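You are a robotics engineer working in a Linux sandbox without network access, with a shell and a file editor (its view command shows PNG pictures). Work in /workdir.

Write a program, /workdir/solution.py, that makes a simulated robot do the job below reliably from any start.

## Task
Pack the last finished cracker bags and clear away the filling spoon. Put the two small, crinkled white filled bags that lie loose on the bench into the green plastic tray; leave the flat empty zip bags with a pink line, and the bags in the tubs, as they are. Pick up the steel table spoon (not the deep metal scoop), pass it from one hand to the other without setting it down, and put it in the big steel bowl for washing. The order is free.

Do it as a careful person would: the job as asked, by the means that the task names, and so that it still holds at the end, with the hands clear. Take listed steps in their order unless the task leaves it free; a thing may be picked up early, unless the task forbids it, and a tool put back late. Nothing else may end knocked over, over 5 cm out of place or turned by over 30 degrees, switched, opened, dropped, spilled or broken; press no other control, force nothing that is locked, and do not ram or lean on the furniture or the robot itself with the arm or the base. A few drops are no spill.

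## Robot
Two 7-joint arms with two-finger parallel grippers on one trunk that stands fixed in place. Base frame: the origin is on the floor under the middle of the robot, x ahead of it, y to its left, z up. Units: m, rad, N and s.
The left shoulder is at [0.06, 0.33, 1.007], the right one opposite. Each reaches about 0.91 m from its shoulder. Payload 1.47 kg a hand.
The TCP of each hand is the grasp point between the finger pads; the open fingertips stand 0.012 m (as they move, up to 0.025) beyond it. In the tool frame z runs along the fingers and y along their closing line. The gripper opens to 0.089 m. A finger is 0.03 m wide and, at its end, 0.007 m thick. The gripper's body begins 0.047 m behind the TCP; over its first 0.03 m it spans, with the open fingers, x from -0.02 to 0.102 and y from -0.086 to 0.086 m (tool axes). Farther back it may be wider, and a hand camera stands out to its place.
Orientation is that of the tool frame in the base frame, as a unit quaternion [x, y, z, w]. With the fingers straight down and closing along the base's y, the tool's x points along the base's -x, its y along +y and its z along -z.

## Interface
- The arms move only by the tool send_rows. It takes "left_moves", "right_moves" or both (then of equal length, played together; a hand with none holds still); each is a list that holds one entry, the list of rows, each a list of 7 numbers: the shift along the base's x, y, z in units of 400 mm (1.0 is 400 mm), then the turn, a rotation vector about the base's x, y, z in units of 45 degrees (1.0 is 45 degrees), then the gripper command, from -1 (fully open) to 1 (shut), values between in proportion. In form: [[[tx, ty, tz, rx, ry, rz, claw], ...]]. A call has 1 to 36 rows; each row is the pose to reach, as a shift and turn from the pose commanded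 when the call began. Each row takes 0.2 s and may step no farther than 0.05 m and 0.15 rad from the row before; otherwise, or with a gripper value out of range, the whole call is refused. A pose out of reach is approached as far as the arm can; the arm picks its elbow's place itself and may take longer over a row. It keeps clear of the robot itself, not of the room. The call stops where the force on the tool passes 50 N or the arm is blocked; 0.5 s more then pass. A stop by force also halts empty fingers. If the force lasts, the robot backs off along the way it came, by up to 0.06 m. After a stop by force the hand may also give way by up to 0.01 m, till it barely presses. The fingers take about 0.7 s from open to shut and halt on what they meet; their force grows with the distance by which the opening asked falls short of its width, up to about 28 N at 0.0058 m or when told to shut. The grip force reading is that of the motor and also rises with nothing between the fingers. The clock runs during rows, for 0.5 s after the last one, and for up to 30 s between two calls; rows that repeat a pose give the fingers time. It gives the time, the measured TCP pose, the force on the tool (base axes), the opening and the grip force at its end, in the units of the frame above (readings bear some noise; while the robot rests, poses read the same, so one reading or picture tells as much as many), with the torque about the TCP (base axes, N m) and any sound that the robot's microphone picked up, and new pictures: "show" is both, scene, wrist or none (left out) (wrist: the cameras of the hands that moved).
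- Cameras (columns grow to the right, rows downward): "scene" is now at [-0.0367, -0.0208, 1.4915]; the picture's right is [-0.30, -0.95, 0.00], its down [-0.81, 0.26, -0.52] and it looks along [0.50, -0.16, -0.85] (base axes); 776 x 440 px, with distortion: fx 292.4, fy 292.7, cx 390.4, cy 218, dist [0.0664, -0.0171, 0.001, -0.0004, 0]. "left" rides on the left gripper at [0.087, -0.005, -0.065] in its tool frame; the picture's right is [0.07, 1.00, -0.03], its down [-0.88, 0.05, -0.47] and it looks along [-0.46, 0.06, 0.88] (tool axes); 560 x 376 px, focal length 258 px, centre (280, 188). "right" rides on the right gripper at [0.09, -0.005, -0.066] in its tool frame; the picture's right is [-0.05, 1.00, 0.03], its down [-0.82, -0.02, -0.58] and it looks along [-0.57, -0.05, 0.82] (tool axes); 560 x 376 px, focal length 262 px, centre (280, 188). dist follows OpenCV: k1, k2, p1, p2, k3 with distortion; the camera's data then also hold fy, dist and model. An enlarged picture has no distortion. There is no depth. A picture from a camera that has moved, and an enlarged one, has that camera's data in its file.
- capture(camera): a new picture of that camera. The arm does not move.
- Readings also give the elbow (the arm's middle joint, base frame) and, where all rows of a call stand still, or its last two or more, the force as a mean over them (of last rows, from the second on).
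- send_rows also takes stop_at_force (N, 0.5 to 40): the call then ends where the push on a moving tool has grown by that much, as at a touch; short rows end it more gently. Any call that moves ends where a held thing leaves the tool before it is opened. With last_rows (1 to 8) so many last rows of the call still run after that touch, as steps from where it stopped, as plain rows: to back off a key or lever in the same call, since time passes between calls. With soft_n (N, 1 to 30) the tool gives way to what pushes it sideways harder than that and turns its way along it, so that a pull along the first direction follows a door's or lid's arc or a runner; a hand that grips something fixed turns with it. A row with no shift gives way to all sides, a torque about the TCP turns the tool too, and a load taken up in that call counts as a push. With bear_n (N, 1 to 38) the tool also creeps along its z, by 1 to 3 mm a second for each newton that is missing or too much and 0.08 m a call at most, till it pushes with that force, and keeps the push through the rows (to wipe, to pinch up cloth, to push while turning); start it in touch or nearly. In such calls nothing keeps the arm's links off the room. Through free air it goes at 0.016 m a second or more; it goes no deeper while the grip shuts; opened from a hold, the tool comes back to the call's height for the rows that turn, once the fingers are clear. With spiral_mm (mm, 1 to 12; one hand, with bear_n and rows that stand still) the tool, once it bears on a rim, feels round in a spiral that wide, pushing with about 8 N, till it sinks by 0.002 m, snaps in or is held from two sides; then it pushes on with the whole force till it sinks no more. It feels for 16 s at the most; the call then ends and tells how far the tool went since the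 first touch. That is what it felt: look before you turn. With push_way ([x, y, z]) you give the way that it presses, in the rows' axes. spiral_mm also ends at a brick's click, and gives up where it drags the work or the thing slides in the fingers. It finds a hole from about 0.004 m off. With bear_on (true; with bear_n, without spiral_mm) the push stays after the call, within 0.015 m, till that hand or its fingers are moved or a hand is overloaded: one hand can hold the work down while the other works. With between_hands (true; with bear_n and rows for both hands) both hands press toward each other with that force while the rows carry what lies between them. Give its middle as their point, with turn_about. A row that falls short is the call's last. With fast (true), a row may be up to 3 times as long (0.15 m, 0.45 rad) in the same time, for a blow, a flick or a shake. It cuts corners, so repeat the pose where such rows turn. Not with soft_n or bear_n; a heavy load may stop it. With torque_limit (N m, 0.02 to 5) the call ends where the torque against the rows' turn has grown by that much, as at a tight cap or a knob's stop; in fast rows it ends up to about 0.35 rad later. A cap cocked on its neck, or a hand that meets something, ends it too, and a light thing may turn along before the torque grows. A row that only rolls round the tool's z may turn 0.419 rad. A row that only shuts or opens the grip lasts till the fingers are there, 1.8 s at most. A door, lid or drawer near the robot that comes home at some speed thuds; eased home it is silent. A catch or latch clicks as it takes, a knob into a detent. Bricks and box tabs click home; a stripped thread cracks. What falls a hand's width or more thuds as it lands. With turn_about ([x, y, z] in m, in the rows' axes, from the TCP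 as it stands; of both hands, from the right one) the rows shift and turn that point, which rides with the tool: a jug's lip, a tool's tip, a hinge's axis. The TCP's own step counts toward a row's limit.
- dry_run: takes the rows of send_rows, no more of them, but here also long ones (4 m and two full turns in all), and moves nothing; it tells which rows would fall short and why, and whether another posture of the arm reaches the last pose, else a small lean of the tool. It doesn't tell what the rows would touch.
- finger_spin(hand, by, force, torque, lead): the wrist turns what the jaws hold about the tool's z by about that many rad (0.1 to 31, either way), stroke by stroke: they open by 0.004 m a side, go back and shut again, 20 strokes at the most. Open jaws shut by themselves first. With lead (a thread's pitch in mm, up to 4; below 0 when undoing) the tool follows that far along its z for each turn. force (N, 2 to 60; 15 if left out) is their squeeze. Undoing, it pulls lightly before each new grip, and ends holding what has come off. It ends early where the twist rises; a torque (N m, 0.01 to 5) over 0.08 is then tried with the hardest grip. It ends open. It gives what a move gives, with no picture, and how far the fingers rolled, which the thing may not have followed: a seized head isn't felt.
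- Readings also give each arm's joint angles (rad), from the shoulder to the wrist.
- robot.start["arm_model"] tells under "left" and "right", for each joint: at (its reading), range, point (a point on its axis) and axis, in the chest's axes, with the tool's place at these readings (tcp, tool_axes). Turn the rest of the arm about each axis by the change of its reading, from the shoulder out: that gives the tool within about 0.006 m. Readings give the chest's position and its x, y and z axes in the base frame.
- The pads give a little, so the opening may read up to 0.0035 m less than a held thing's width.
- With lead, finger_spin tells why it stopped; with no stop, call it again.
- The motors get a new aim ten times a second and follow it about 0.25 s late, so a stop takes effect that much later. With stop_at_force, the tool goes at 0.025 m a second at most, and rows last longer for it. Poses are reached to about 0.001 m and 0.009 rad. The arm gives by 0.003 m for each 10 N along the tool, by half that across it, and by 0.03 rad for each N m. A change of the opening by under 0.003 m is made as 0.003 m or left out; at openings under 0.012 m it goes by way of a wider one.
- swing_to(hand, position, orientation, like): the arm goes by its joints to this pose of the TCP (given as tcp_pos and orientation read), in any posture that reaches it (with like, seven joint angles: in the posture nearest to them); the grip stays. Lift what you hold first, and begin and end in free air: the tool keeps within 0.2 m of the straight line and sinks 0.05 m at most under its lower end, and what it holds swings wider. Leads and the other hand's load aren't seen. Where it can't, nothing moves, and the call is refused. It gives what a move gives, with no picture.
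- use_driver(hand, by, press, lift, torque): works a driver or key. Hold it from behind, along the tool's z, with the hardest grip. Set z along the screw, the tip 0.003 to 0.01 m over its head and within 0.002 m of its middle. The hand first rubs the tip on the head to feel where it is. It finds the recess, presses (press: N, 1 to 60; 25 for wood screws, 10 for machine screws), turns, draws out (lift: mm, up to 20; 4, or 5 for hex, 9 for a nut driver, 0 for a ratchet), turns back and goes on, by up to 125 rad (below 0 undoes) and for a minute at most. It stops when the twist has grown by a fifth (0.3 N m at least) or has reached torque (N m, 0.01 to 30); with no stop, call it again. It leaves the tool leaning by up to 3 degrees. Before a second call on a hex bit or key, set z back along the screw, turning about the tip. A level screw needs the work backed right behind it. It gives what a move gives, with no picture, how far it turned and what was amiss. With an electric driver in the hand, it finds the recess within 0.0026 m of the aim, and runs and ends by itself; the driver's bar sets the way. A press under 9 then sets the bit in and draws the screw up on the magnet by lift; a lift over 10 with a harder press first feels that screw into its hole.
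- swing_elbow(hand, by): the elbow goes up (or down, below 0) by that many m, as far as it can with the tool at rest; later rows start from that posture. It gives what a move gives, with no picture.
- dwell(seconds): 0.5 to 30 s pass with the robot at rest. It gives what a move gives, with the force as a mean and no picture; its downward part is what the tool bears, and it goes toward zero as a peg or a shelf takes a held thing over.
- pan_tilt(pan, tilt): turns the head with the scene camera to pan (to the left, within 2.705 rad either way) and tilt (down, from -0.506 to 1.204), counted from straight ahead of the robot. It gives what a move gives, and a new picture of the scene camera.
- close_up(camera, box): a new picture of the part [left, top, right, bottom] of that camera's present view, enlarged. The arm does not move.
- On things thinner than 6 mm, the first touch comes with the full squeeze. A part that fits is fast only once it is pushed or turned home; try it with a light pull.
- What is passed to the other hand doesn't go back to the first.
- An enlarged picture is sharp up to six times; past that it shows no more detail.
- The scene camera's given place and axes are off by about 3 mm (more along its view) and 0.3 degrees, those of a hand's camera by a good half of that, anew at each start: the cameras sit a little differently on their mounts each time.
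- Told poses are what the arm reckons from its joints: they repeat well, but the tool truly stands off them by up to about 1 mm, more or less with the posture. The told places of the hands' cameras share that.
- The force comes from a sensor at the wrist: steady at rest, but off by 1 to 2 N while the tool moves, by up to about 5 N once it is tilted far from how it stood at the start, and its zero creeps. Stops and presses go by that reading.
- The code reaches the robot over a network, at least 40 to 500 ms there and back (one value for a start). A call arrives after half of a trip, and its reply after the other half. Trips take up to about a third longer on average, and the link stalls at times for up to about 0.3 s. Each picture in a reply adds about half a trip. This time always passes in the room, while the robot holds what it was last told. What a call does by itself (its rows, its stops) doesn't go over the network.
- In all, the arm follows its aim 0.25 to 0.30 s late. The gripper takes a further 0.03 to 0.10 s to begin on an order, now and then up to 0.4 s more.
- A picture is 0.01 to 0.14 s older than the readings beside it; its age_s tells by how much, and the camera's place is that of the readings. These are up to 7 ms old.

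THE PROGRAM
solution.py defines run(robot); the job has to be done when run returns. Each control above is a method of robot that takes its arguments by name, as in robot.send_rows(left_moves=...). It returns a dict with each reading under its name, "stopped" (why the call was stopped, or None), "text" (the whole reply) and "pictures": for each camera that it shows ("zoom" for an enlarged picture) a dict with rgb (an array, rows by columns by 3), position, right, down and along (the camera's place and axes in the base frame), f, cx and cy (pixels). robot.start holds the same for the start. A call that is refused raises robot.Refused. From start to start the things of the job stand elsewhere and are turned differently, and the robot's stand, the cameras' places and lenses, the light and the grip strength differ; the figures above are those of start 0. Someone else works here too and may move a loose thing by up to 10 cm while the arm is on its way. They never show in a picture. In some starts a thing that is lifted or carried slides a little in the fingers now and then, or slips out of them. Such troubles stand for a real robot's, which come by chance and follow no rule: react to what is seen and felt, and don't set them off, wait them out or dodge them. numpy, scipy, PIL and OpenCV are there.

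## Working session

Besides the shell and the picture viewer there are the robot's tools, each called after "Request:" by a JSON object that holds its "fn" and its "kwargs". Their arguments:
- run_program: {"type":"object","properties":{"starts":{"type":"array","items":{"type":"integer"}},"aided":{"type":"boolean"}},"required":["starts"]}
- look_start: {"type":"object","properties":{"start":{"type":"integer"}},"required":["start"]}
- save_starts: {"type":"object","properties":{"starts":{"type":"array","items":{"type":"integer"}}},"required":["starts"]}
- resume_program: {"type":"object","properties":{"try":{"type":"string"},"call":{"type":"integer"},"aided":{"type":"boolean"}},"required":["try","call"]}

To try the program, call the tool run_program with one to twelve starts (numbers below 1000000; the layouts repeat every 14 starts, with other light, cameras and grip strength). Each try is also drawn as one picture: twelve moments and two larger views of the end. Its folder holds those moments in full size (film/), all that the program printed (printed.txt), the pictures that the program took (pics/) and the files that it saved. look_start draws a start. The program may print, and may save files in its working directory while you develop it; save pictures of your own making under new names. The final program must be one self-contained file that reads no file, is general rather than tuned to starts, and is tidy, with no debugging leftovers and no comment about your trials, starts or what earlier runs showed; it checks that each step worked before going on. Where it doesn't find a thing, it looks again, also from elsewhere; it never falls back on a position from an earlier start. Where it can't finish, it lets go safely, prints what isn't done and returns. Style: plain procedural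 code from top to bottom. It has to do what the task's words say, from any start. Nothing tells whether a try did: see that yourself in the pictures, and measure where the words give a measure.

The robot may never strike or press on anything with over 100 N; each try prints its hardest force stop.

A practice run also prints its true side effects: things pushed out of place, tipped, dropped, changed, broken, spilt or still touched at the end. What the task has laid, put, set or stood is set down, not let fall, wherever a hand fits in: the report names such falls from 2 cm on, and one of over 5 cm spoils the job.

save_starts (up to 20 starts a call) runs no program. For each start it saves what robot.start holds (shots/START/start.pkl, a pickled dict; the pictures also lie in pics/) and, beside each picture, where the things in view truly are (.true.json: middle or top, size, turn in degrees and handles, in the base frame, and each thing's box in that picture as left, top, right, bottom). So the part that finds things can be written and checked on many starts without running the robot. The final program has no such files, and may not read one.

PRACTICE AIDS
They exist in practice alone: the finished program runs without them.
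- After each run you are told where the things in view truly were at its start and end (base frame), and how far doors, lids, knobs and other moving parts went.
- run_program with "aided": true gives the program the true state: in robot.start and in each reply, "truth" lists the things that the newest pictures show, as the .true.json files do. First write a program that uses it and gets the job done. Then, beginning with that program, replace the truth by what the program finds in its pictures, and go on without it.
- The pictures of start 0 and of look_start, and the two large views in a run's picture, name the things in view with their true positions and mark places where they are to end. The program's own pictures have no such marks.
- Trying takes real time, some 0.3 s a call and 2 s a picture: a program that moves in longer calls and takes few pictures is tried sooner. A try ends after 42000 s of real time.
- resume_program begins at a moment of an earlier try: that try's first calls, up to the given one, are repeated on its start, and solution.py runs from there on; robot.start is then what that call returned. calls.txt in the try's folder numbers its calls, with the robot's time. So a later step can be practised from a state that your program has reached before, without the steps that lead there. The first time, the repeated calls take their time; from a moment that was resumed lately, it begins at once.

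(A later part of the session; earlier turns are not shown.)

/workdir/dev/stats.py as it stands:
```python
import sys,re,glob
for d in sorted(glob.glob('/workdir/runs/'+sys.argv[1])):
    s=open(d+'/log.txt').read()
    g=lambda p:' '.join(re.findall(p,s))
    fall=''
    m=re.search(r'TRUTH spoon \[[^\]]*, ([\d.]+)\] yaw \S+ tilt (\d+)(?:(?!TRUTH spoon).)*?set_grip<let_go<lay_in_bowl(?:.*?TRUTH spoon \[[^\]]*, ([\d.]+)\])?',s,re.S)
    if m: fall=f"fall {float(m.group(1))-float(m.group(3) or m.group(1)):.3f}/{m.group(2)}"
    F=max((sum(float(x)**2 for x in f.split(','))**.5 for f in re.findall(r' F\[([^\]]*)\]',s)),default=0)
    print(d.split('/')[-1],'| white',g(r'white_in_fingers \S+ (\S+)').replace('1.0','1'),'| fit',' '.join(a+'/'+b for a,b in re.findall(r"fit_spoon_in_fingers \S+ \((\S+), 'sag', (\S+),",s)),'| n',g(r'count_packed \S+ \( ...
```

Request:
{"fn": "run_program", "kwargs": {"starts": [7002,850016,420039,31013,420020,850009,850025,850023,20015,420001,31034,420022]}}

```text
start 7002: the program ran to its end; ended at 312 s after 125 calls; force stops 0; side effects: none; picture: runs/034_start7002/film.png
truly, at the start (base frame, m): fresh cracker bag middle [0.489, 0.04, 0.724], turned 5.0 degrees; green tray top [0.932, -0.165, 0.718], turned 0.0 degrees; fresh cracker bag middle [0.535, -0.133, 0.724], turned 37.0 degrees; spoon middle [0.362, -0.06, 0.723], turned -118.0 degrees; mixing bowl top [0.404, 0.254, 0.718], turned 177.0 degrees; mixed cracker bag middle [0.62, 0.187, 0.902], turned -110.0 degrees; mixed cracker bag middle [0.647, 0.059, 0.867], turned -40.0 degrees; mixed cracker bag middle [0.601, 0.12, 0.88], turned -76.0 degrees; mixed cracker bag middle [0.66, 0.096, 0.911], turned 154.0 degrees; steel mixing bowl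 middle [0.404, 0.254, 0.776], turned 177.0 degrees; mixed cracker bag middle [0.711, 0.047, 0.894], turned 60.0 degrees; mixed cracker bag middle [0.658, 0.128, 0.902], turned -90.0 degrees; mixed cracker bag middle [0.662, 0.186, 0.908], turned -171.0 degrees; mixed cracker bag middle [0.612, 0.18, 0.845], turned -123.0 degrees; mixed cracker bag middle [0.63, 0.156, 0.854], turned -79.0 degrees; mixed cracker bag middle [0.661, 0.055, 0.816], turned -24.0 degrees
truly, at the end (base frame, m): fresh cracker bag middle [0.847, -0.213, 0.726]; green tray top [0.932, -0.165, 0.718], turned 0.0 degrees; fresh cracker bag middle [0.846, -0.118, 0.727]; spoon middle [0.385, 0.237, 0.762], turned 39.0 degrees; mixing bowl top [0.405, 0.255, 0.718], turned 178.0 degrees
#76 Trouble: the right hand's move ended early (stopped in row 6 (right hand): the held thing left the tool; the commanded pose is now the measured one).
#91 Trouble: the right hand's move ended early (stopped in row 6 (right hand): the held thing left the tool; the commanded pose is now the measured one).
#125 cpu 63.7

start 850016: the program ran to its end; ended at 239 s after 91 calls; force stops 0; side effects: none; picture: runs/034_start850016/film.png
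truly, at the start (base frame, m): fresh cracker bag middle [0.417, -0.203, 0.721], turned 17.0 degrees; green tray top [0.907, -0.269, 0.715], turned 176.0 degrees; fresh cracker bag middle [0.53, -0.255, 0.721], turned -90.0 degrees; spoon middle [0.33, -0.133, 0.72], turned -91.0 degrees; mixing bowl top [0.426, 0.15, 0.715], turned -7.0 degrees; mixed cracker bag middle [0.591, 0.055, 0.877], turned -83.0 degrees; mixed cracker bag middle [0.647, 0.024, 0.909], turned 147.0 degrees; mixed cracker bag middle [0.649, 0.056, 0.899], turned -97.0 degrees; mixed cracker bag middle [0.618, 0.12, 0.9], turned -117.0 degrees; mixed cracker bag middle [0.629, -0.011, 0.864], turned -47.0 degrees; mixed cracker bag middle [0.66, 0.113, 0.905], turned -178.0 degrees; mixed cracker bag middle [0.659, 0.061, 0.88], turned 145.0 degrees; mixed cracker bag middle [0.624, 0.088, 0.851], turned -85.0 degrees; mixed cracker bag middle [0.609, 0.114, 0.842], turned -130.0 degrees; mixed cracker bag middle [0.697, 0.03, 0.898], turned -3.0 degrees; mixed cracker bag middle [0.692, -0.03, 0.891], turned 54.0 degrees
truly, at the end (base frame, m): fresh cracker bag middle [0.82, -0.31, 0.724]; green tray top [0.907, -0.269, 0.715], turned 176.0 degrees; fresh cracker bag middle [0.857, -0.223, 0.724]; spoon middle [0.431, 0.165, 0.761], turned -93.0 degrees; mixing bowl top [0.425, 0.15, 0.715], turned -6.0 degrees
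truly, parts that move: kitchen scale tare button slides from 0 (shut) to 2 (open) mm: -0 at the start, -0 to -0 on the way, -0 at the end
#91 cpu 50.1

start 420039: the program ran to its end; ended at 370 s after 113 calls; force stops 0; side effects: none; picture: runs/034_start420039/film.png
truly, at the start (base frame, m): fresh cracker bag middle [0.446, 0.579, 0.74], turned -47.0 degrees; green tray top [0.705, 0.205, 0.734], turned -39.0 degrees; fresh cracker bag middle [0.488, 0.469, 0.74], turned -45.0 degrees; spoon middle [0.286, 0.53, 0.738], turned 45.0 degrees; mixing bowl top [0.542, 0.804, 0.734], turned -52.0 degrees; mixed cracker bag middle [0.657, 0.579, 0.927], turned 115.0 degrees; mixed cracker bag middle [0.624, 0.559, 0.883], turned -79.0 degrees; mixed cracker bag middle [0.627, 0.635, 0.895], turned -115.0 degrees; mixed cracker bag middle [0.667, 0.509, 0.91], turned 21.0 degrees; mixed cracker bag middle [0.677, 0.605, 0.918], turned -130.0 degrees; mixed cracker bag middle [0.703, 0.557, 0.916], turned -36.0 degrees; mixed cracker bag middle [0.679, 0.492, 0.87], turned 159.0 degrees; mixed cracker bag middle [0.689, 0.573, 0.878], turned -151.0 degrees; mixed cracker bag middle [0.684, 0.675, 0.918], turned -149.0 degrees; mixed cracker bag middle [0.628, 0.618, 0.83], turned -122.0 degrees; mixed cracker bag middle [0.672, 0.645, 0.87], turned -118.0 degrees
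truly, at the end (base frame, m): fresh cracker bag middle [0.736, 0.24, 0.743]; green tray top [0.705, 0.205, 0.734], turned -39.0 degrees; fresh cracker bag middle [0.671, 0.174, 0.742]; spoon middle [0.555, 0.79, 0.779], turned 111.0 degrees; mixing bowl top [0.551, 0.808, 0.734], turned -51.0 degrees; mixed cracker bag middle [0.657, 0.579, 0.927], turned 115.0 degrees; mixed cracker bag middle [0.624, 0.559, 0.883], turned -79.0 degrees; mixed cracker bag middle [0.627, 0.635, 0.895], turned -115.0 degrees; mixed cracker bag middle [0.667, 0.509, 0.91], turned 21.0 degrees; mixed cracker bag middle [0.677, 0.605, 0.918], turned -130.0 degrees; mixed cracker bag middle [0.703, 0.557, 0.916], turned -36.0 degrees; mixed cracker bag middle [0.633, 0.546, 0.832], turned -63.0 degrees; mixed cracker bag middle [0.679, 0.492, 0.87], turned 159.0 degrees; mixed cracker bag middle [0.628, 0.618, 0.83], turned -122.0 degrees; mixed cracker bag middle [0.684, 0.675, 0.918], turned -149.0 degrees; mixed cracker bag middle [0.672, 0.645, 0.87], turned -118.0 degrees
#113 cpu 53.2

start 31013: the program ran to its end; ended at 264 s after 94 calls; force stops 0; side effects: none; picture: runs/034_start31013/film.png
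truly, at the start (base frame, m): fresh cracker bag middle [0.364, -0.172, 0.737], turned 52.0 degrees; green tray top [0.933, -0.309, 0.731], turned -177.0 degrees; fresh cracker bag middle [0.483, -0.198, 0.737], turned 85.0 degrees; spoon middle [0.352, -0.273, 0.736], turned 9.0 degrees; mixing bowl top [0.347, 0.083, 0.731], turned 99.0 degrees; mixed cracker bag middle [0.536, 0.056, 0.915], turned -115.0 degrees; mixed cracker bag middle [0.511, -0.009, 0.893], turned -81.0 degrees; mixed cracker bag middle [0.568, -0.038, 0.924], turned 150.0 degrees; mixed cracker bag middle [0.569, -0.006, 0.915], turned -95.0 degrees; mixed cracker bag middle [0.552, -0.074, 0.88], turned -45.0 degrees; mixed cracker bag middle [0.578, 0.051, 0.921], turned -176.0 degrees; mixed cracker bag middle [0.616, -0.09, 0.907], turned 56.0 degrees; mixed cracker bag middle [0.543, 0.024, 0.867], turned -83.0 degrees; mixed cracker bag middle [0.579, -0.001, 0.896], turned 148.0 degrees; mixed cracker bag middle [0.527, 0.05, 0.858], turned -128.0 degrees; steel mixing bowl middle [0.347, 0.083, 0.789], turned 99.0 degrees
truly, at the end (base frame, m): fresh cracker bag middle [0.869, -0.261, 0.74]; green tray top [0.933, -0.309, 0.731], turned -177.0 degrees; fresh cracker bag middle [0.853, -0.366, 0.74]; spoon middle [0.329, 0.077, 0.775], turned 19.0 degrees
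#94 cpu 51.4

start 420020: the program ran to its end; ended at 235 s after 91 calls; force stops 0; side effects: none; picture: runs/034_start420020/film.png
truly, at the start (base frame, m): fresh cracker bag middle [0.417, -0.203, 0.721], turned 17.0 degrees; green tray top [0.907, -0.269, 0.715], turned 176.0 degrees; fresh cracker bag middle [0.53, -0.255, 0.721], turned -90.0 degrees; spoon middle [0.33, -0.133, 0.72], turned -91.0 degrees; mixing bowl top [0.426, 0.15, 0.715], turned -7.0 degrees; mixed cracker bag middle [0.591, 0.055, 0.877], turned -83.0 degrees; mixed cracker bag middle [0.618, 0.12, 0.9], turned -117.0 degrees; mixed cracker bag middle [0.647, 0.024, 0.909], turned 147.0 degrees; mixed cracker bag middle [0.649, 0.056, 0.899], turned -97.0 degrees; steel mixing bowl middle [0.426, 0.15, 0.774], turned -7.0 degrees; mixed cracker bag middle [0.66, 0.113, 0.905], turned -178.0 degrees; mixed cracker bag middle [0.624, 0.088, 0.851], turned -85.0 degrees; mixed cracker bag middle [0.609, 0.114, 0.842], turned -130.0 degrees; mixed cracker bag middle [0.629, -0.011, 0.864], turned -47.0 degrees; mixed cracker bag middle [0.659, 0.061, 0.88], turned 145.0 degrees; mixed cracker bag middle [0.601, 0.041, 0.812], turned -90.0 degrees
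truly, at the end (base frame, m): fresh cracker bag middle [0.818, -0.312, 0.724]; green tray top [0.907, -0.269, 0.715], turned 176.0 degrees; fresh cracker bag middle [0.854, -0.222, 0.724]; spoon middle [0.432, 0.17, 0.762], turned -99.0 degrees; mixing bowl top [0.426, 0.15, 0.715], turned -7.0 degrees
truly, parts that move: kitchen scale tare button slides from 0 (shut) to 2 (open) mm: -0 at the start, -0 to -0 on the way, -0 at the end
#91 cpu 50.6

start 850009: the program ran to its end; ended at 282 s after 98 calls; force stops 0; side effects: none; picture: runs/034_start850009/film.png
truly, at the start (base frame, m): fresh cracker bag middle [0.656, 0.099, 0.723], turned -76.0 degrees; green tray top [0.928, -0.373, 0.717], turned 142.0 degrees; fresh cracker bag middle [0.719, 0.0, 0.723], turned 43.0 degrees; spoon middle [0.51, 0.068, 0.722], turned -46.0 degrees
truly, at the end (base frame, m): fresh cracker bag middle [0.849, -0.375, 0.726]; green tray top [0.928, -0.373, 0.717], turned 142.0 degrees; fresh cracker bag middle [0.905, -0.296, 0.726]; spoon middle [0.796, 0.303, 0.762], turned -38.0 degrees
#98 cpu 50.4

start 850025: the program ran to its end; ended at 258 s after 95 calls; force stops 0; side effects: none; picture: runs/034_start850025/film.png
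truly, at the start (base frame, m): fresh cracker bag middle [0.568, 0.039, 0.726], turned 59.0 degrees; green tray top [0.89, -0.469, 0.72], turned -36.0 degrees; fresh cracker bag middle [0.615, -0.069, 0.726], turned 119.0 degrees; spoon middle [0.43, -0.023, 0.725], turned 146.0 degrees; mixing bowl top [0.718, 0.225, 0.72], turned -59.0 degrees
truly, at the end (base frame, m): fresh cracker bag middle [0.87, -0.401, 0.729]; green tray top [0.89, -0.469, 0.72], turned -36.0 degrees; fresh cracker bag middle [0.785, -0.455, 0.729]; spoon middle [0.705, 0.247, 0.764], turned -58.0 degrees; mixing bowl top [0.719, 0.224, 0.72], turned -59.0 degrees
#95 cpu 49.5

start 850023: the program ran to its end; ended at 243 s after 96 calls; force stops 0; side effects: none; picture: runs/034_start850023/film.png
truly, at the start (base frame, m): fresh cracker bag middle [0.656, 0.099, 0.723], turned -76.0 degrees; green tray top [0.928, -0.373, 0.717], turned 142.0 degrees; fresh cracker bag middle [0.719, 0.0, 0.723], turned 43.0 degrees; spoon middle [0.51, 0.068, 0.722], turned -46.0 degrees
truly, at the end (base frame, m): fresh cracker bag middle [0.847, -0.375, 0.726]; green tray top [0.928, -0.373, 0.717], turned 142.0 degrees; fresh cracker bag middle [0.906, -0.297, 0.726]; spoon middle [0.781, 0.315, 0.761], turned -46.0 degrees
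#96 cpu 49.5

start 20015: the program ran to its end; ended at 242 s after 91 calls; force stops 0; side effects: none; picture: runs/034_start20015/film.png
truly, at the start (base frame, m): fresh cracker bag middle [0.382, -0.052, 0.721], turned 66.0 degrees; green tray top [0.878, -0.164, 0.715], turned 3.0 degrees; fresh cracker bag middle [0.528, -0.058, 0.721], turned -88.0 degrees; spoon middle [0.394, -0.193, 0.72], turned -14.0 degrees; mixing bowl top [0.355, 0.149, 0.715], turned -8.0 degrees; mixed cracker bag middle [0.55, 0.173, 0.899], turned -107.0 degrees; mixed cracker bag middle [0.534, 0.105, 0.877], turned -74.0 degrees; mixed cracker bag middle [0.594, 0.083, 0.909], turned 157.0 degrees; mixed cracker bag middle [0.591, 0.116, 0.899], turned -88.0 degrees; mixed cracker bag middle [0.592, 0.173, 0.905], turned -168.0 degrees; mixed cracker bag middle [0.6, 0.122, 0.88], turned 155.0 degrees; mixed cracker bag middle [0.561, 0.142, 0.851], turned -76.0 degrees; mixed cracker bag middle [0.542, 0.166, 0.842], turned -120.0 degrees; mixed cracker bag middle [0.582, 0.046, 0.864], turned -37.0 degrees; mixed cracker bag middle [0.643, 0.097, 0.898], turned 6.0 degrees; mixed cracker bag middle [0.621, 0.099, 0.859], turned -109.0 degrees
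truly, at the end (base frame, m): fresh cracker bag middle [0.793, -0.211, 0.723]; green tray top [0.878, -0.164, 0.715], turned 3.0 degrees; fresh cracker bag middle [0.793, -0.115, 0.724]; spoon middle [0.361, 0.161, 0.761], turned -100.0 degrees; mixing bowl top [0.356, 0.146, 0.715], turned -10.0 degrees
#91 cpu 52.2

start 420001: the program ran to its end; ended at 264 s after 93 calls; force stops 0; side effects: none; picture: runs/034_start420001/film.png
truly, at the start (base frame, m): fresh cracker bag middle [0.568, 0.039, 0.726], turned 59.0 degrees; green tray top [0.89, -0.469, 0.72], turned -36.0 degrees; fresh cracker bag middle [0.615, -0.069, 0.726], turned 119.0 degrees; spoon middle [0.43, -0.023, 0.725], turned 146.0 degrees; mixing bowl top [0.718, 0.225, 0.72], turned -59.0 degrees; mixed cracker bag middle [0.809, -0.082, 0.896], turned 14.0 degrees; mixed cracker bag middle [0.773, -0.027, 0.869], turned -87.0 degrees; empty zip bag middle [0.689, -0.207, 0.717], its own corners [[0.651, -0.249, 0.717], [0.712, -0.259, 0.717], [0.726, -0.168, 0.717], [0.665, -0.158, 0.716]], 100% lying open; empty zip bag middle [0.696, -0.191, 0.718], its own corners [[0.667, -0.241, 0.718], [0.729, -0.237, 0.718], [0.724, -0.146, 0.718], [0.663, -0.149, 0.716]], 100% lying open
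truly, at the end (base frame, m): fresh cracker bag middle [0.875, -0.394, 0.728]; green tray top [0.89, -0.469, 0.72], turned -36.0 degrees; fresh cracker bag middle [0.789, -0.455, 0.729]; spoon middle [0.707, 0.246, 0.764], turned -58.0 degrees; mixing bowl top [0.72, 0.223, 0.72], turned -59.0 degrees
#93 cpu 50.2

start 31034: the program ran to its end; ended at 368 s after 129 calls; force stops 0; side effects: none; picture: runs/034_start31034/film.png
truly, at the start (base frame, m): fresh cracker bag middle [0.228, 0.648, 0.739], turned 93.0 degrees; green tray top [0.581, 0.376, 0.733], turned -41.0 degrees; fresh cracker bag middle [0.368, 0.693, 0.739], turned 72.0 degrees; spoon middle [0.178, 0.83, 0.738], turned 47.0 degrees
truly, at the end (base frame, m): fresh cracker bag middle [0.616, 0.411, 0.742]; green tray top [0.581, 0.376, 0.733], turned -41.0 degrees; fresh cracker bag middle [0.555, 0.339, 0.742]; spoon middle [0.455, 0.975, 0.779], turned 132.0 degrees; mixing bowl top [0.442, 0.989, 0.733], turned -24.0 degrees; mixed cracker bag middle [0.552, 0.681, 0.909], turned 20.0 degrees; mixed cracker bag middle [0.563, 0.663, 0.87], turned 157.0 degrees; mixed cracker bag middle [0.544, 0.751, 0.927], turned 114.0 degrees; mixed cracker bag middle [0.511, 0.732, 0.882], turned -81.0 degrees; mixed cracker bag middle [0.589, 0.728, 0.916], turned -37.0 degrees; mixed cracker bag middle [0.632, 0.656, 0.913], turned 19.0 degrees; mixed cracker bag middle [0.619, 0.705, 0.926], turned 103.0 degrees; mixed cracker bag middle [0.564, 0.777, 0.917], turned -131.0 degrees; mixed cracker bag middle [0.516, 0.808, 0.895], turned -117.0 degrees; mixed cracker bag middle [0.582, 0.707, 0.844], turned 41.0 degrees; mixed cracker bag middle [0.656, 0.747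, 0.941], turned -42.0 degrees
#75 Trouble: the left hand doesn't have the spoon by its neck.
#129 cpu 58.6

start 420022: the program ran to its end; ended at 291 s after 98 calls; force stops 0; side effects: none; picture: runs/034_start420022/film.png
truly, at the start (base frame, m): fresh cracker bag middle [0.446, 0.128, 0.735], turned 64.0 degrees; green tray top [0.799, -0.337, 0.729], turned -40.0 degrees; fresh cracker bag middle [0.514, -0.15, 0.735], turned 143.0 degrees; spoon middle [0.354, 0.008, 0.734], turned 117.0 degrees; mixing bowl top [0.65, 0.266, 0.729], turned -42.0 degrees
truly, at the end (base frame, m): fresh cracker bag middle [0.758, -0.245, 0.737]; green tray top [0.799, -0.337, 0.729], turned -40.0 degrees; fresh cracker bag middle [0.77, -0.378, 0.737]; spoon middle [0.641, 0.284, 0.773], turned -62.0 degrees; mixing bowl top [0.654, 0.26, 0.729], turned -42.0 degrees
#98 cpu 51.5
```

```bash
cd /workdir/dev && ls && export OMP_NUM_THREADS=1 OPENBLAS_NUM_THREADS=1 && python3 stats.py '034*' 2>&1 | tail -60
```

```text
bak
base.py
brief.py
build.sh
chk.py
clean.py
data.py
e1.py
e2.py
e21.py
e22.py
e23.py
e24.py
e25.py
e3.py
edit.py
ev1.py
ev2.py
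ev3.py
ev_hand.py
flat.py
idx.py
kin.py
mock.py
mock2.py
mockall.sh
mont.py
mv.py
new1.py
new2.py
off.py
p1_head.py
p2_arm.py
p3_see.py
p4_job.py
p9_log.py
seg.py
stats.py
t1.py
t10a.py
t10b.py
t10c.py
t10d.py
t10e.py
t10f.py
t10g.py
t11.py
t12.py
t13.py
t14.py
t15.py
t16.py
t17.py
t18.py
t19.py
t19a.py
t2.py
t20.py
t21.py
t22.py
t23.py
t3.py
t4.py
t5.py
t6.py
t7.py
t8.py
t9.py
tilts.py
vw.py
x_dry.py
x_lean.py
x_wad.py
x_wad2.py
x_zip.py
034_start20015 | white 1 1 1 1 | fit 0.81/3 0.75/3 | n 639 1451 | edges 0.00124  | F 1 
034_start31013 | white 1 1 1 1 | fit 0.9/0 0.77/0 | n 642 1731 | edges 0.00212  | F 1 
034_start31034 | white 1 1 1 1 | fit 0.15/-15 0.72/3 0.66/6 | n 622 1534 | edges 0.00164  | F 4 
034_start420001 | white 1 1 1 1 | fit 0.77/0 0.83/6 | n 578 1171 | edges 0.00178  | F 1 
034_start420020 | white 1 1 1 1 | fit 0.8/0 0.55/0 | n 637 1462 | edges 0.00088  | F 2 
034_start420022 | white 1 1 1 1 | fit 0.5/0 0.84/-3 | n 594 1185 | edges 0.00121  | F 2 
034_start420039 | white 1 1 1 1 | fit 0.78/6 0.86/3 | n 580 1153 | edges 0.0028  | F 5 
034_start7002 | white 1 1 1 1 | fit 0.69/6 0.71/0 0.77/-3 0.73/-3 | n 606 1527 | edges 0.00206  | F 2 
034_start850009 | white 1 1 1 1 | fit 0.81/6 0.81/3 | n 614 1246 | edges 0.00229  | F 2 
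034_start850016 | white 1 1 1 1 | fit 0.79/3 0.56/3 | n 593 1234 | edges 0.0009  | F 2 
034_start850023 | white 1 1 1 1 | fit 0.77/0 0.79/0 | n 602 1380 | edges 0.00178  | F 2 
034_start850025 | white 0.98 0.96 0.99 0.99 | fit 0.7/-3 0.8/-3 | n 616 1223 | edges 0.00122  | F 1 
```

```bash
cd /workdir/dev && cat build.sh && ./build.sh final && wc -l ../solution.py && sed -n 1,420p ../solution.py
```

```text
#!/bin/bash
cd /workdir/dev
python - "$@" <<'PY'
import sys
parts=[open(f).read().strip('\n') for f in ('p1_head.py','p2_arm.py','p3_see.py','p4_job.py')]
s='\n\n\n'.join(parts)+'\n'
open('clean.py','w').write(s)
if 'final' not in sys.argv: s+=open('p9_log.py').read()
for a in sys.argv[1:]:
    if a.endswith('.py'): s+=open(a).read()
open('../solution.py','w').write(s); compile(s,'solution.py','exec'); print(len(s.splitlines()),'lines')
PY
1422 lines
1422 ../solution.py
"""Pack the two loose cracker bags into the tray, hand the spoon over and lay it in the steel bowl.

Things are found by matching their outlines in pictures flattened onto level planes. Moves are
chosen on a model of the arms (a chain of balls) that is kept clear of the tubs, bowl and tray.
Every grasp is aimed from a fresh close look, gets its height by touch and is checked afterwards.
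"""
import contextlib
import itertools

import cv2
import numpy as np
from scipy.spatial.transform import Rotation

HANDS = ("left", "right")
OTHER = {"left": "right", "right": "left"}
UP = np.array([0.0, 0.0, 1.0])
FULL_OPENING = 0.089
EASY_REACH, FULL_REACH = 0.75, 0.82
NO_LOAD = np.zeros((0, 4))
FELL_SHORT = "the arm fell short"

# Nominal shapes of the things (m); heights count from the bench top.
BENCH_GUESS = 0.72
BAG_LENGTH, BAG_WIDTH, BAG_SEAM = 0.092, 0.062, 0.010
TRAY_LENGTH, TRAY_WIDTH, TRAY_RIM, TRAY_FLOOR = 0.340, 0.241, 0.045, 0.004
TUB_RADIUS, TUB_FOOT, TUB_RIM = 0.133, 0.110, 0.245
BOWL_RADIUS, BOWL_RIM = 0.130, 0.122
BOWL_WALL = np.array([(0.0, 0.004), (0.044, 0.004), (0.065, 0.017), (0.090, 0.042),  # radius, height
                      (0.105, 0.070), (0.123, 0.122)])
SPOON = np.array([(-0.094, 0.003, 0.003), (-0.088, 0.006, 0.003), (-0.070, 0.006, 0.003),  # along, half
                  (-0.040, 0.005, 0.006), (0.000, 0.004, 0.012), (0.030, 0.003, 0.016),  # width, height
                  (0.038, 0.008, 0.015), (0.045, 0.015, 0.014), (0.055, 0.019, 0.014),
                  (0.064, 0.019, 0.014), (0.075, 0.017, 0.014), (0.087, 0.011, 0.014),
                  (0.094, 0.003, 0.014)])

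# Finger openings and grip places (m); the places count along the spoon, from its middle toward its head.
BAG_OPENING, BAG_GRIP, BAG_RELEASE = 0.084, 0.040, 0.070
SPOON_OPENING, HANDLE_OPENING, SPOON_RELEASE = 0.040, 0.045, 0.030
HEAD, NECK, HANDLE, HANDLE_DEPTH = 0.064, 0.008, -0.052, 0.004
STAND_OFF = 0.07
RIM_OPENING, RIM_GRIP, RIM_LEAN = 0.050, (0.112, 0.096), np.radians(26)


class Failed(Exception):
    """A step did not work; the message says which."""


class Missing(Failed):
    """A thing can't be found from anywhere."""


# ---------------------------------------------------------------- geometry

def level(azimuth):
    """Level unit vectors that point toward the given azimuths."""
    azimuth = np.asarray(azimuth, float)
    return np.stack([np.cos(azimuth), np.sin(azimuth), np.zeros_like(azimuth)], -1)


def spin(yaw, pitch=0.0, roll=0.0):
    """Rotation matrices from turns about z, then the new y, then the new x."""
    return Rotation.from_euler("ZYX", np.stack(np.broadcast_arrays(yaw, pitch, roll), -1)).as_matrix()


def hand_down(azimuth, lean=0.0):
    """Tool orientations with the fingers down and the camera toward the azimuth; a lean raises the camera."""
    return spin(azimuth, -np.asarray(lean), np.pi)


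def every(*choices):
    """All combinations of the choices, one array for each."""
    return np.array(list(itertools.product(*choices)), float).T


def apart(a, b):
    """Level distance between points."""
    return np.linalg.norm(np.asarray(a)[..., :2] - np.asarray(b)[..., :2], axis=-1)


def at_height(places, height):
    """The points at a height over or under some places."""
    return np.insert(np.asarray(places, float)[..., :2], 2, height, axis=-1)


def angle_between(a, b):
    return Rotation.from_matrix(a @ np.swapaxes(b, -1, -2)).magnitude()


def blend(start, goal, shares, long_way=False):
    """Orientations between two: the least tilt, and a turn about the vertical (either way round)."""
    change = Rotation.from_matrix(goal @ start.T)
    yaw = 2 * np.arctan2(*change.as_quat(canonical=True)[2:])
    tilt = (Rotation.from_rotvec(-yaw * UP) * change).as_rotvec()
    if long_way:
        yaw -= np.copysign(2 * np.pi, yaw)
    return spin(shares * yaw) @ Rotation.from_rotvec(shares[:, None] * tilt).as_matrix() @ start


# ---------------------------------------------------------------- model of the arms

def read_arm(start, hand):
    model, chest = start["arm_model"][hand], np.array(start["chest position"])
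    axes = np.array(model["axis"])
    return {"at": np.array(model["at"]), "range": np.array(model["range"]),
            "points": np.array(model["point"]) + chest, "axes": axes / np.linalg.norm(axes, axis=1)[:, None],
            "tcp": np.array(model["tcp"]) + chest, "shoulder": np.array(model["point"][1]) + chest,
            "tool": Rotation.from_matrix(np.array(model["tool_axes"]).T).as_matrix()}


def forward(arm, joints):
    """Tool positions, tool orientations, joint points and joint axes for rows of joint angles."""
    turn, shift = np.tile(np.eye(3), (len(joints), 1, 1)), np.zeros((len(joints), 3))
    points, axes = [], []
    for point, axis, angle in zip(arm["points"], arm["axes"], (joints - arm["at"]).T[..., None, None]):
        points.append(turn @ point + shift)
        axes.append(turn @ axis)
        cross = np.cross(np.eye(3), axis)
        turn = turn @ (np.eye(3) + np.sin(angle) * cross + (1 - np.cos(angle)) * (cross @ cross))
        shift = points[-1] - turn @ point
    return turn @ arm["tcp"] + shift, turn @ arm["tool"], np.stack(points, 1), np.stack(axes, 1)


def solve(arm, joints, positions, turns, rounds):
    """Joint angles near the given ones for tool poses, and which of the poses they reach."""
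    for _ in range(rounds):
        tcp, tool, points, axes = forward(arm, joints)
        miss = np.hstack([positions - tcp, 0.25 * Rotation.from_matrix(turns @ tool.transpose(0, 2, 1)).as_rotvec()])
        jacobian = np.concatenate([np.cross(axes, tcp[:, None] - points), 0.25 * axes], 2)
        normal = jacobian.transpose(0, 2, 1) @ jacobian + 1e-4 * np.eye(6)
        step = (jacobian @ np.linalg.solve(normal, miss[..., None]))[..., 0]
        joints = joints + step / np.maximum(1, np.abs(step).max(1, keepdims=True) / 0.4)
    stretch = np.linalg.norm(points[:, 5] - points[:, 1], axis=1)
    return joints, (np.linalg.norm(miss, axis=1) < 0.004) & (stretch < 0.642)


def joint_room(arm, joints):
    """How far (rad) the tightest joint is from its limit."""
    return np.minimum(joints - arm["range"][:, 0], arm["range"][:, 1] - joints).min(-1)


def posture(arm, positions, turns):
    """Elbow-up joint angles for tool poses, and which of the poses the arm can take."""
    out = positions - 0.2 * turns[:, :, 2] - arm["shoulder"]
    joints = np.tile([0.0, 0.1, 0.0, 1.9, 0.0, 1.1, 0.0], (len(positions), 1))
    joints[:, 0] = np.arctan2(out[:, 1], out[:, 0]) * arm["axes"][0, 2]
    _, tool, _, axes = forward(arm, joints)
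    change = Rotation.from_matrix(turns @ tool.transpose(0, 2, 1)).as_quat(canonical=True)
    joints[:, 6] = 2 * np.arctan2((change[:, :3] * axes[:, 6]).sum(1), change[:, 3])
    joints, reached = solve(arm, joints, positions, turns, 16)
    joints[:, 6] = (joints[:, 6] + np.pi) % (2 * np.pi) - np.pi
    return joints, reached & (joint_room(arm, joints) > 0.1)


def fingertip(opening):
    """How far the fingertips stand beyond the TCP."""
    return float(np.interp(opening, [0.0, 0.03, 0.045, 0.06, 0.075, 0.089],
                           [0.0245, 0.025, 0.0238, 0.0212, 0.0175, 0.0125]))


def hand_balls(opening):
    """Rows of x, y, z, radius in the tool frame; the first eight are the fingers' ends."""
    tip, y = fingertip(opening), opening / 2
    half = [(-0.008, y + 0.003, tip - 0.008, 0.008), (0.008, y + 0.003, tip - 0.008, 0.008),
            (-0.006, y + 0.006, tip - 0.024, 0.010), (0.006, y + 0.006, tip - 0.024, 0.010),
            (0, y + 0.010, tip - 0.043, 0.017), (0, y + 0.022, tip - 0.060, 0.018),
            (0, 0.044, -0.074, 0.022), (0, 0.028, -0.095, 0.032), (0, 0.018, -0.125, 0.040)]
    pairs = [(x, side * y, z, radius) for x, y, z, radius in half for side in (-1, 1)]
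    body = [(0, 0, -0.065, 0.022), (0, 0, -0.16, 0.043), (0, 0, -0.20, 0.045)]
    camera = [(0.090, 0, -0.070, 0.022), (0.068, 0, -0.095, 0.012), (0.048, 0, -0.115, 0.012)]
    return np.array(pairs + body + camera)


def arm_balls(arm, joints, tool_balls):
    """Centres and radii of the balls on the tool, followed by those of the wrist, the arm and its foot."""
    tcp, tool, points, _ = forward(arm, joints)
    centres, radii = [tcp[:, None] + tool_balls[:, :3] @ tool.transpose(0, 2, 1)], [tool_balls[:, 3]]
    chain = [points[:, 6] - 0.09 * tool[:, :, 2], points[:, 5], points[:, 3], points[:, 1], points[:, 1] - 0.3 * UP]
    for a, b, count, radius in zip(chain, chain[1:], (2, 6, 4, 3), (0.055, 0.065, 0.105, 0.085)):
        centres.append(a[:, None] + (b - a)[:, None] * (np.arange(count) / count)[:, None])
        radii.append(np.full(count, radius))
    return np.concatenate(centres, 1), np.concatenate(radii)


def balls_now(job, hand):
    tool_balls = np.vstack([hand_balls(opening_of(job, hand)), job["load"][hand]])
    centres, radii = arm_balls(job["arms"][hand], joints_of(job, hand)[None], tool_balls)
    return centres[0], radii


def swept_load(job, hand):
    """The balls of a hand's load; those of the spoon are repeated where it may swing down to in the fingers."""
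    load = job["load"][hand]
    if job["held"][hand] != "spoon":
        return load
    turn = job["grip"][hand][1]
    swings = turn.T @ spin(0, np.radians([0, 25, 50, 80])) @ turn
    return np.vstack([np.column_stack([load[:, :3] @ swing.T, load[:, 3]]) for swing in swings])


def gap_to_vessel(centres, place, wall, hollow=False):
    """Distance from points to a round vessel that stands at a place; wall holds rows of radius and height."""
    radius, height = apart(centres, place), centres[..., 2] - place[2]
    gap = np.full(radius.shape, np.inf)
    edge = np.vstack([wall, wall[-1] * [1 if hollow else 0, 1] + 1e-6])
    for (r0, h0), (r1, h1) in zip(edge, edge[1:]):
        dr, dh = r1 - r0, h1 - h0
        share = np.clip(((radius - r0) * dr + (height - h0) * dh) / (dr * dr + dh * dh), 0, 1)
        gap = np.minimum(gap, np.hypot(radius - r0 - share * dr, height - h0 - share * dh))
    inside = (height < wall[-1, 1]) & (radius < np.interp(height, wall[:, 1], wall[:, 0]))
    return np.where(inside & (not hollow), -gap, gap)


def in_tray_frame(tray, points):
    return (np.asarray(points) - tray["place"]) @ spin(tray["yaw"])


def gap_to_tray(centres, tray):
    """Distance from points to the tray's walls."""
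    local = in_tray_frame(tray, centres)
    outside = np.abs(local[..., :2]) - (tray["size"] / 2 - 0.008)
    level_gap = np.linalg.norm(np.maximum(outside, 0), axis=-1) - np.minimum(outside.max(-1), 0)
    return np.hypot(level_gap, np.maximum(local[..., 2] - TRAY_RIM, 0)) - 0.004


def clearance(job, hand, joints, opening=None, other=None, into_bowl=False):
    """The least gap between the arm, with its load, and the room or the other arm, for rows of joint angles."""
    arm, load = job["arms"][hand], swept_load(job, hand)
    own = hand_balls(opening_of(job, hand) if opening is None else opening)
    centres, radii = arm_balls(arm, joints, np.vstack([own, load]))
    centres, radii = centres[:, :-3], radii[:-3]
    index = np.arange(len(radii))
    is_load = (index >= len(own)) & (index < len(own) + len(load))
    up_to_wrist = index < len(own) + len(load) + 3
    gaps = [np.where((index < 8) | is_load, np.inf, centres[..., 2] - job["bench"]),
            np.where(up_to_wrist, apart(centres, arm["shoulder"]) - 0.1, np.inf),
            apart(centres, job["arms"][OTHER[hand]]["shoulder"]) - 0.15]
    for tub in job["tubs"]:
        wall = np.array([(TUB_FOOT, 0.0), (tub["radius"], tub["rim"] - 0.02), (tub["radius"], tub["rim"] + 0.04)])
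        gaps.append(gap_to_vessel(centres, tub["place"], wall) - 0.01)
    if job["bowl"] and job["bowl"]["held by"] != hand:
        gap = gap_to_vessel(centres, job["bowl"]["place"], BOWL_WALL, into_bowl) - (0 if into_bowl else 0.012)
        gaps.append(np.where(is_load & into_bowl, np.inf, gap))
    if job["tray"]:
        gaps.append(gap_to_tray(centres, job["tray"]))
    other_centres, other_radii = other or balls_now(job, OTHER[hand])
    other_centres = np.broadcast_to(other_centres, (len(centres), len(other_radii), 3))
    squares = ((centres ** 2).sum(2)[..., None] + (other_centres ** 2).sum(2)[:, None]
               - 2 * centres @ other_centres.transpose(0, 2, 1))
    gaps.append((np.sqrt(np.abs(squares)) - other_radii).min(2))
    return (np.min(gaps, 0) - radii).min(1)


def strain(job, hand, positions, turns, other=None, **options):
    """A cost for tool poses that grows near obstacles and joint limits; infinite where they can't be taken.

    When the same trouble keeps coming back, the costs are scattered so that other poses get their turn.
    """
    arm = job["arms"][hand]
    joints, reached = posture(arm, positions, turns)
    gap = np.full(len(joints), -1.0)
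    if other and other[0].ndim == 3:
        other = other[0][reached], other[1]
    if reached.any():
        gap[reached] = clearance(job, hand, joints[reached], other=other, **options)
    straight_wrist = np.maximum(0.5 - np.abs(joints[:, 5]), 0)
    cost = 30 * np.maximum(0.025 - gap, 0) + np.maximum(0.35 - joint_room(arm, joints), 0) + straight_wrist
    cost += 0.3 * job["repeats"] * np.random.default_rng(job["repeats"]).random(len(cost))
    return np.where(gap > 0, cost + 0.02 * np.abs(joints - joints_of(job, hand)).sum(1), np.inf)


def cheapest(cost, count):
    """Indices of the lowest finite costs."""
    return [index for index in np.argsort(cost)[:count] if np.isfinite(cost[index])]


# ---------------------------------------------------------------- moving

def command(job, name, **arguments):
    try:
        reply = getattr(job["robot"], name)(**arguments)
    except job["robot"].Refused as refusal:
        raise Failed(f"{name} was refused") from refusal
    job["now"].update(reply)
    return reply


def pose_of(job, hand):
    return np.array(job["now"][hand + "_tcp_pos"]), Rotation.from_quat(job["now"][hand + "_orientation"]).as_matrix()


def joints_of(job, hand):
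    return np.array(job["now"][hand + "_joint angles"])


def opening_of(job, hand):
    return job["now"][hand + "_width"]


def set_grip(job, hand, opening):
    job["claw"][hand] = 1 - 2 * opening / FULL_OPENING
    command(job, "send_rows", **{hand + "_moves": [[[0.0] * 6 + [job["claw"][hand]]] * 2]})


def play(job, hand, positions, turns, step, **options):
    """Send a finely sampled path as rows no longer than step; returns why it was stopped, or None."""
    effort = np.maximum(np.linalg.norm(np.diff(positions, axis=0), axis=1) / step,
                        angle_between(turns[1:], turns[:-1]) / min(0.125, 4 * step))
    effort = np.concatenate([[0], np.cumsum(effort + 1e-9)])
    marks = np.searchsorted(effort, np.linspace(0, effort[-1], int(effort[-1]) + 2)[1:])
    for first in range(0, len(marks), 36):
        chunk = marks[first:first + 36]
        position, turn = pose_of(job, hand)
        rows = np.column_stack([(positions[chunk] - position) / 0.4,
                                Rotation.from_matrix(turns[chunk] @ turn.T).as_rotvec() / (np.pi / 4),
                                np.full(len(chunk), job["claw"][hand])])
        stopped = command(job, "send_rows", **{hand + "_moves": [rows.tolist()]}, **options)["stopped"]
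        position, turn = pose_of(job, hand)
        if stopped:
            return stopped
        if np.linalg.norm(position - positions[chunk[-1]]) > 0.02 or angle_between(turn, turns[chunk[-1]]) > 0.12:
            return FELL_SHORT
    return None


def slide(job, hand, position, turn=None, step=0.025, **options):
    """Move in a straight line; returns why the move was stopped, or None."""
    start, start_turn = pose_of(job, hand)
    shares = np.linspace(0, 1, 200)
    turns = blend(start_turn, start_turn if turn is None else turn, shares)
    return play(job, hand, start + shares[:, None] * (position - start), turns, step, **options)


def move_straight(job, hand, position, turn=None, step=0.025):
    stopped = slide(job, hand, position, turn, step)
    if stopped:
        raise Failed(f"the {hand} hand's move ended early ({stopped})")


def touch(job, hand, way, distance, force):
    """Go slowly along a direction until the tool meets something; returns whether it did."""
    stopped = slide(job, hand, pose_of(job, hand)[0] + distance * way, step=0.003, stop_at_force=force)
    if stopped == FELL_SHORT:
        raise Failed(f"the {hand} hand's move ended early ({stopped})")
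    return stopped is not None


def route_samples(corners, start_turn, goal_turn, long_way, count):
    """Poses along a route of five corners; the tool turns between the second and the fourth."""
    along, knots = np.linspace(0, 1, count), [0, 0.15, 0.5, 0.85, 1]
    positions = np.stack([np.interp(along, knots, values) for values in corners.T], 1)
    return positions, blend(start_turn, goal_turn, np.interp(along, knots, [0, 0, 0.5, 1, 1]), long_way)


def plan_route(job, hand, goal, goal_turn, heights=(0.0, 0.2, 0.3, 0.39)):
    """The shortest clear way to a tool pose as (positions, orientations, last joint angles), or None."""
    arm, (start, start_turn) = job["arms"][hand], pose_of(job, hand)

    def raised(point, height):
        if point[2] >= height:
            return point
        pull = max(0.0, 1 - 0.62 / apart(point, arm["shoulder"]))
        return np.append(point[:2] + pull * (arm["shoulder"] - point)[:2], height)

    sides = [np.zeros(3)] + [size * way for size in (0.07, 0.16) for way in level(np.arange(6) * np.pi / 3)]
    routes = []
    for height, side, long_way in itertools.product(heights, sides, (False, True)):
        a, b = raised(start, job["bench"] + height), raised(goal, job["bench"] + height)
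        corners = np.array([start, a, (a + b) / 2 + side, b, goal])
        routes.append((corners, start_turn, goal_turn, long_way))
    best = (np.inf, None, None)
    for group in (routes[:2], routes[2:]):
        positions, turns = map(np.array, zip(*[route_samples(*route, 41) for route in group]))
        joints, clear, trail = np.tile(joints_of(job, hand), (len(group), 1)), np.ones(len(group), bool), []
        least_room = min(0.06, joint_room(arm, joints[0]) - 0.01)
        for index in range(41):
            joints, reached = solve(arm, joints, positions[:, index], turns[:, index], 3)
            clear &= (reached | (index < 8)) & (joint_room(arm, joints) > least_room)
            trail.append(joints)
        trail = np.stack(trail, 1)
        for index in np.flatnonzero(clear):
            gaps = clearance(job, hand, trail[index])
            wanted = np.minimum(0.03, np.interp(np.arange(41), [0, 8, 32, 40], [gaps[0], 0.03, 0.03, gaps[-1]]))
            cost = (np.linalg.norm(np.diff(positions[index], axis=0), axis=1).sum() + 30 * (wanted - gaps).max()
                    + 0.03 * np.abs(np.diff(trail[index], axis=0)).sum())
            if gaps.min() > min(0.0, gaps[0] - 0.003) and cost < best[0]:
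                best = (cost, group[index], trail[index, -1], (wanted - gaps).max())
        if best[1] and best[3] < 0.002:
            break
    return best[1] and (*route_samples(*best[1], 800), best[2])


def follow(job, hand, route, step=0.035):
    stopped = play(job, hand, route[0], route[1], step)
    if stopped:
        raise Failed(f"the {hand} hand's move ended early ({stopped})")


def untwist(job, hand):
    """Bring an arm whose elbow has drifted sideways back to its elbow-up posture, if the way there is clear."""
    arm, joints, (position, turn) = job["arms"][hand], joints_of(job, hand), pose_of(job, hand)
    (upright,), (reached,) = posture(arm, position[None], turn[None])
    way = np.linspace(joints, upright, 12)
    stray = np.linalg.norm(forward(arm, way)[0] - position, axis=1).max()
    safe = stray < min(0.06, (position[2] - job["bench"] - 0.07) / 2) and clearance(job, hand, way).min() > 0.005
    if reached and safe and abs(joints[2] - upright[2]) > 0.5:
        with contextlib.suppress(Failed):
            command(job, "swing_to", hand=hand, position=position.tolist(),
                    orientation=Rotation.from_matrix(turn).as_quat().tolist(), like=upright.tolist())


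def travel(job, hand, positions, turns, cost, purpose, step=0.035):
    """Take the hand to the cheapest of some poses to which there is a clear way; returns its index."""
    for index in cheapest(cost, 12):
        route = plan_route(job, hand, positions[index], turns[index])
        if route:
            follow(job, hand, route, step)
            untwist(job, hand)
            return index
    raise Failed(f"the {hand} hand has no clear way {purpose}")
```

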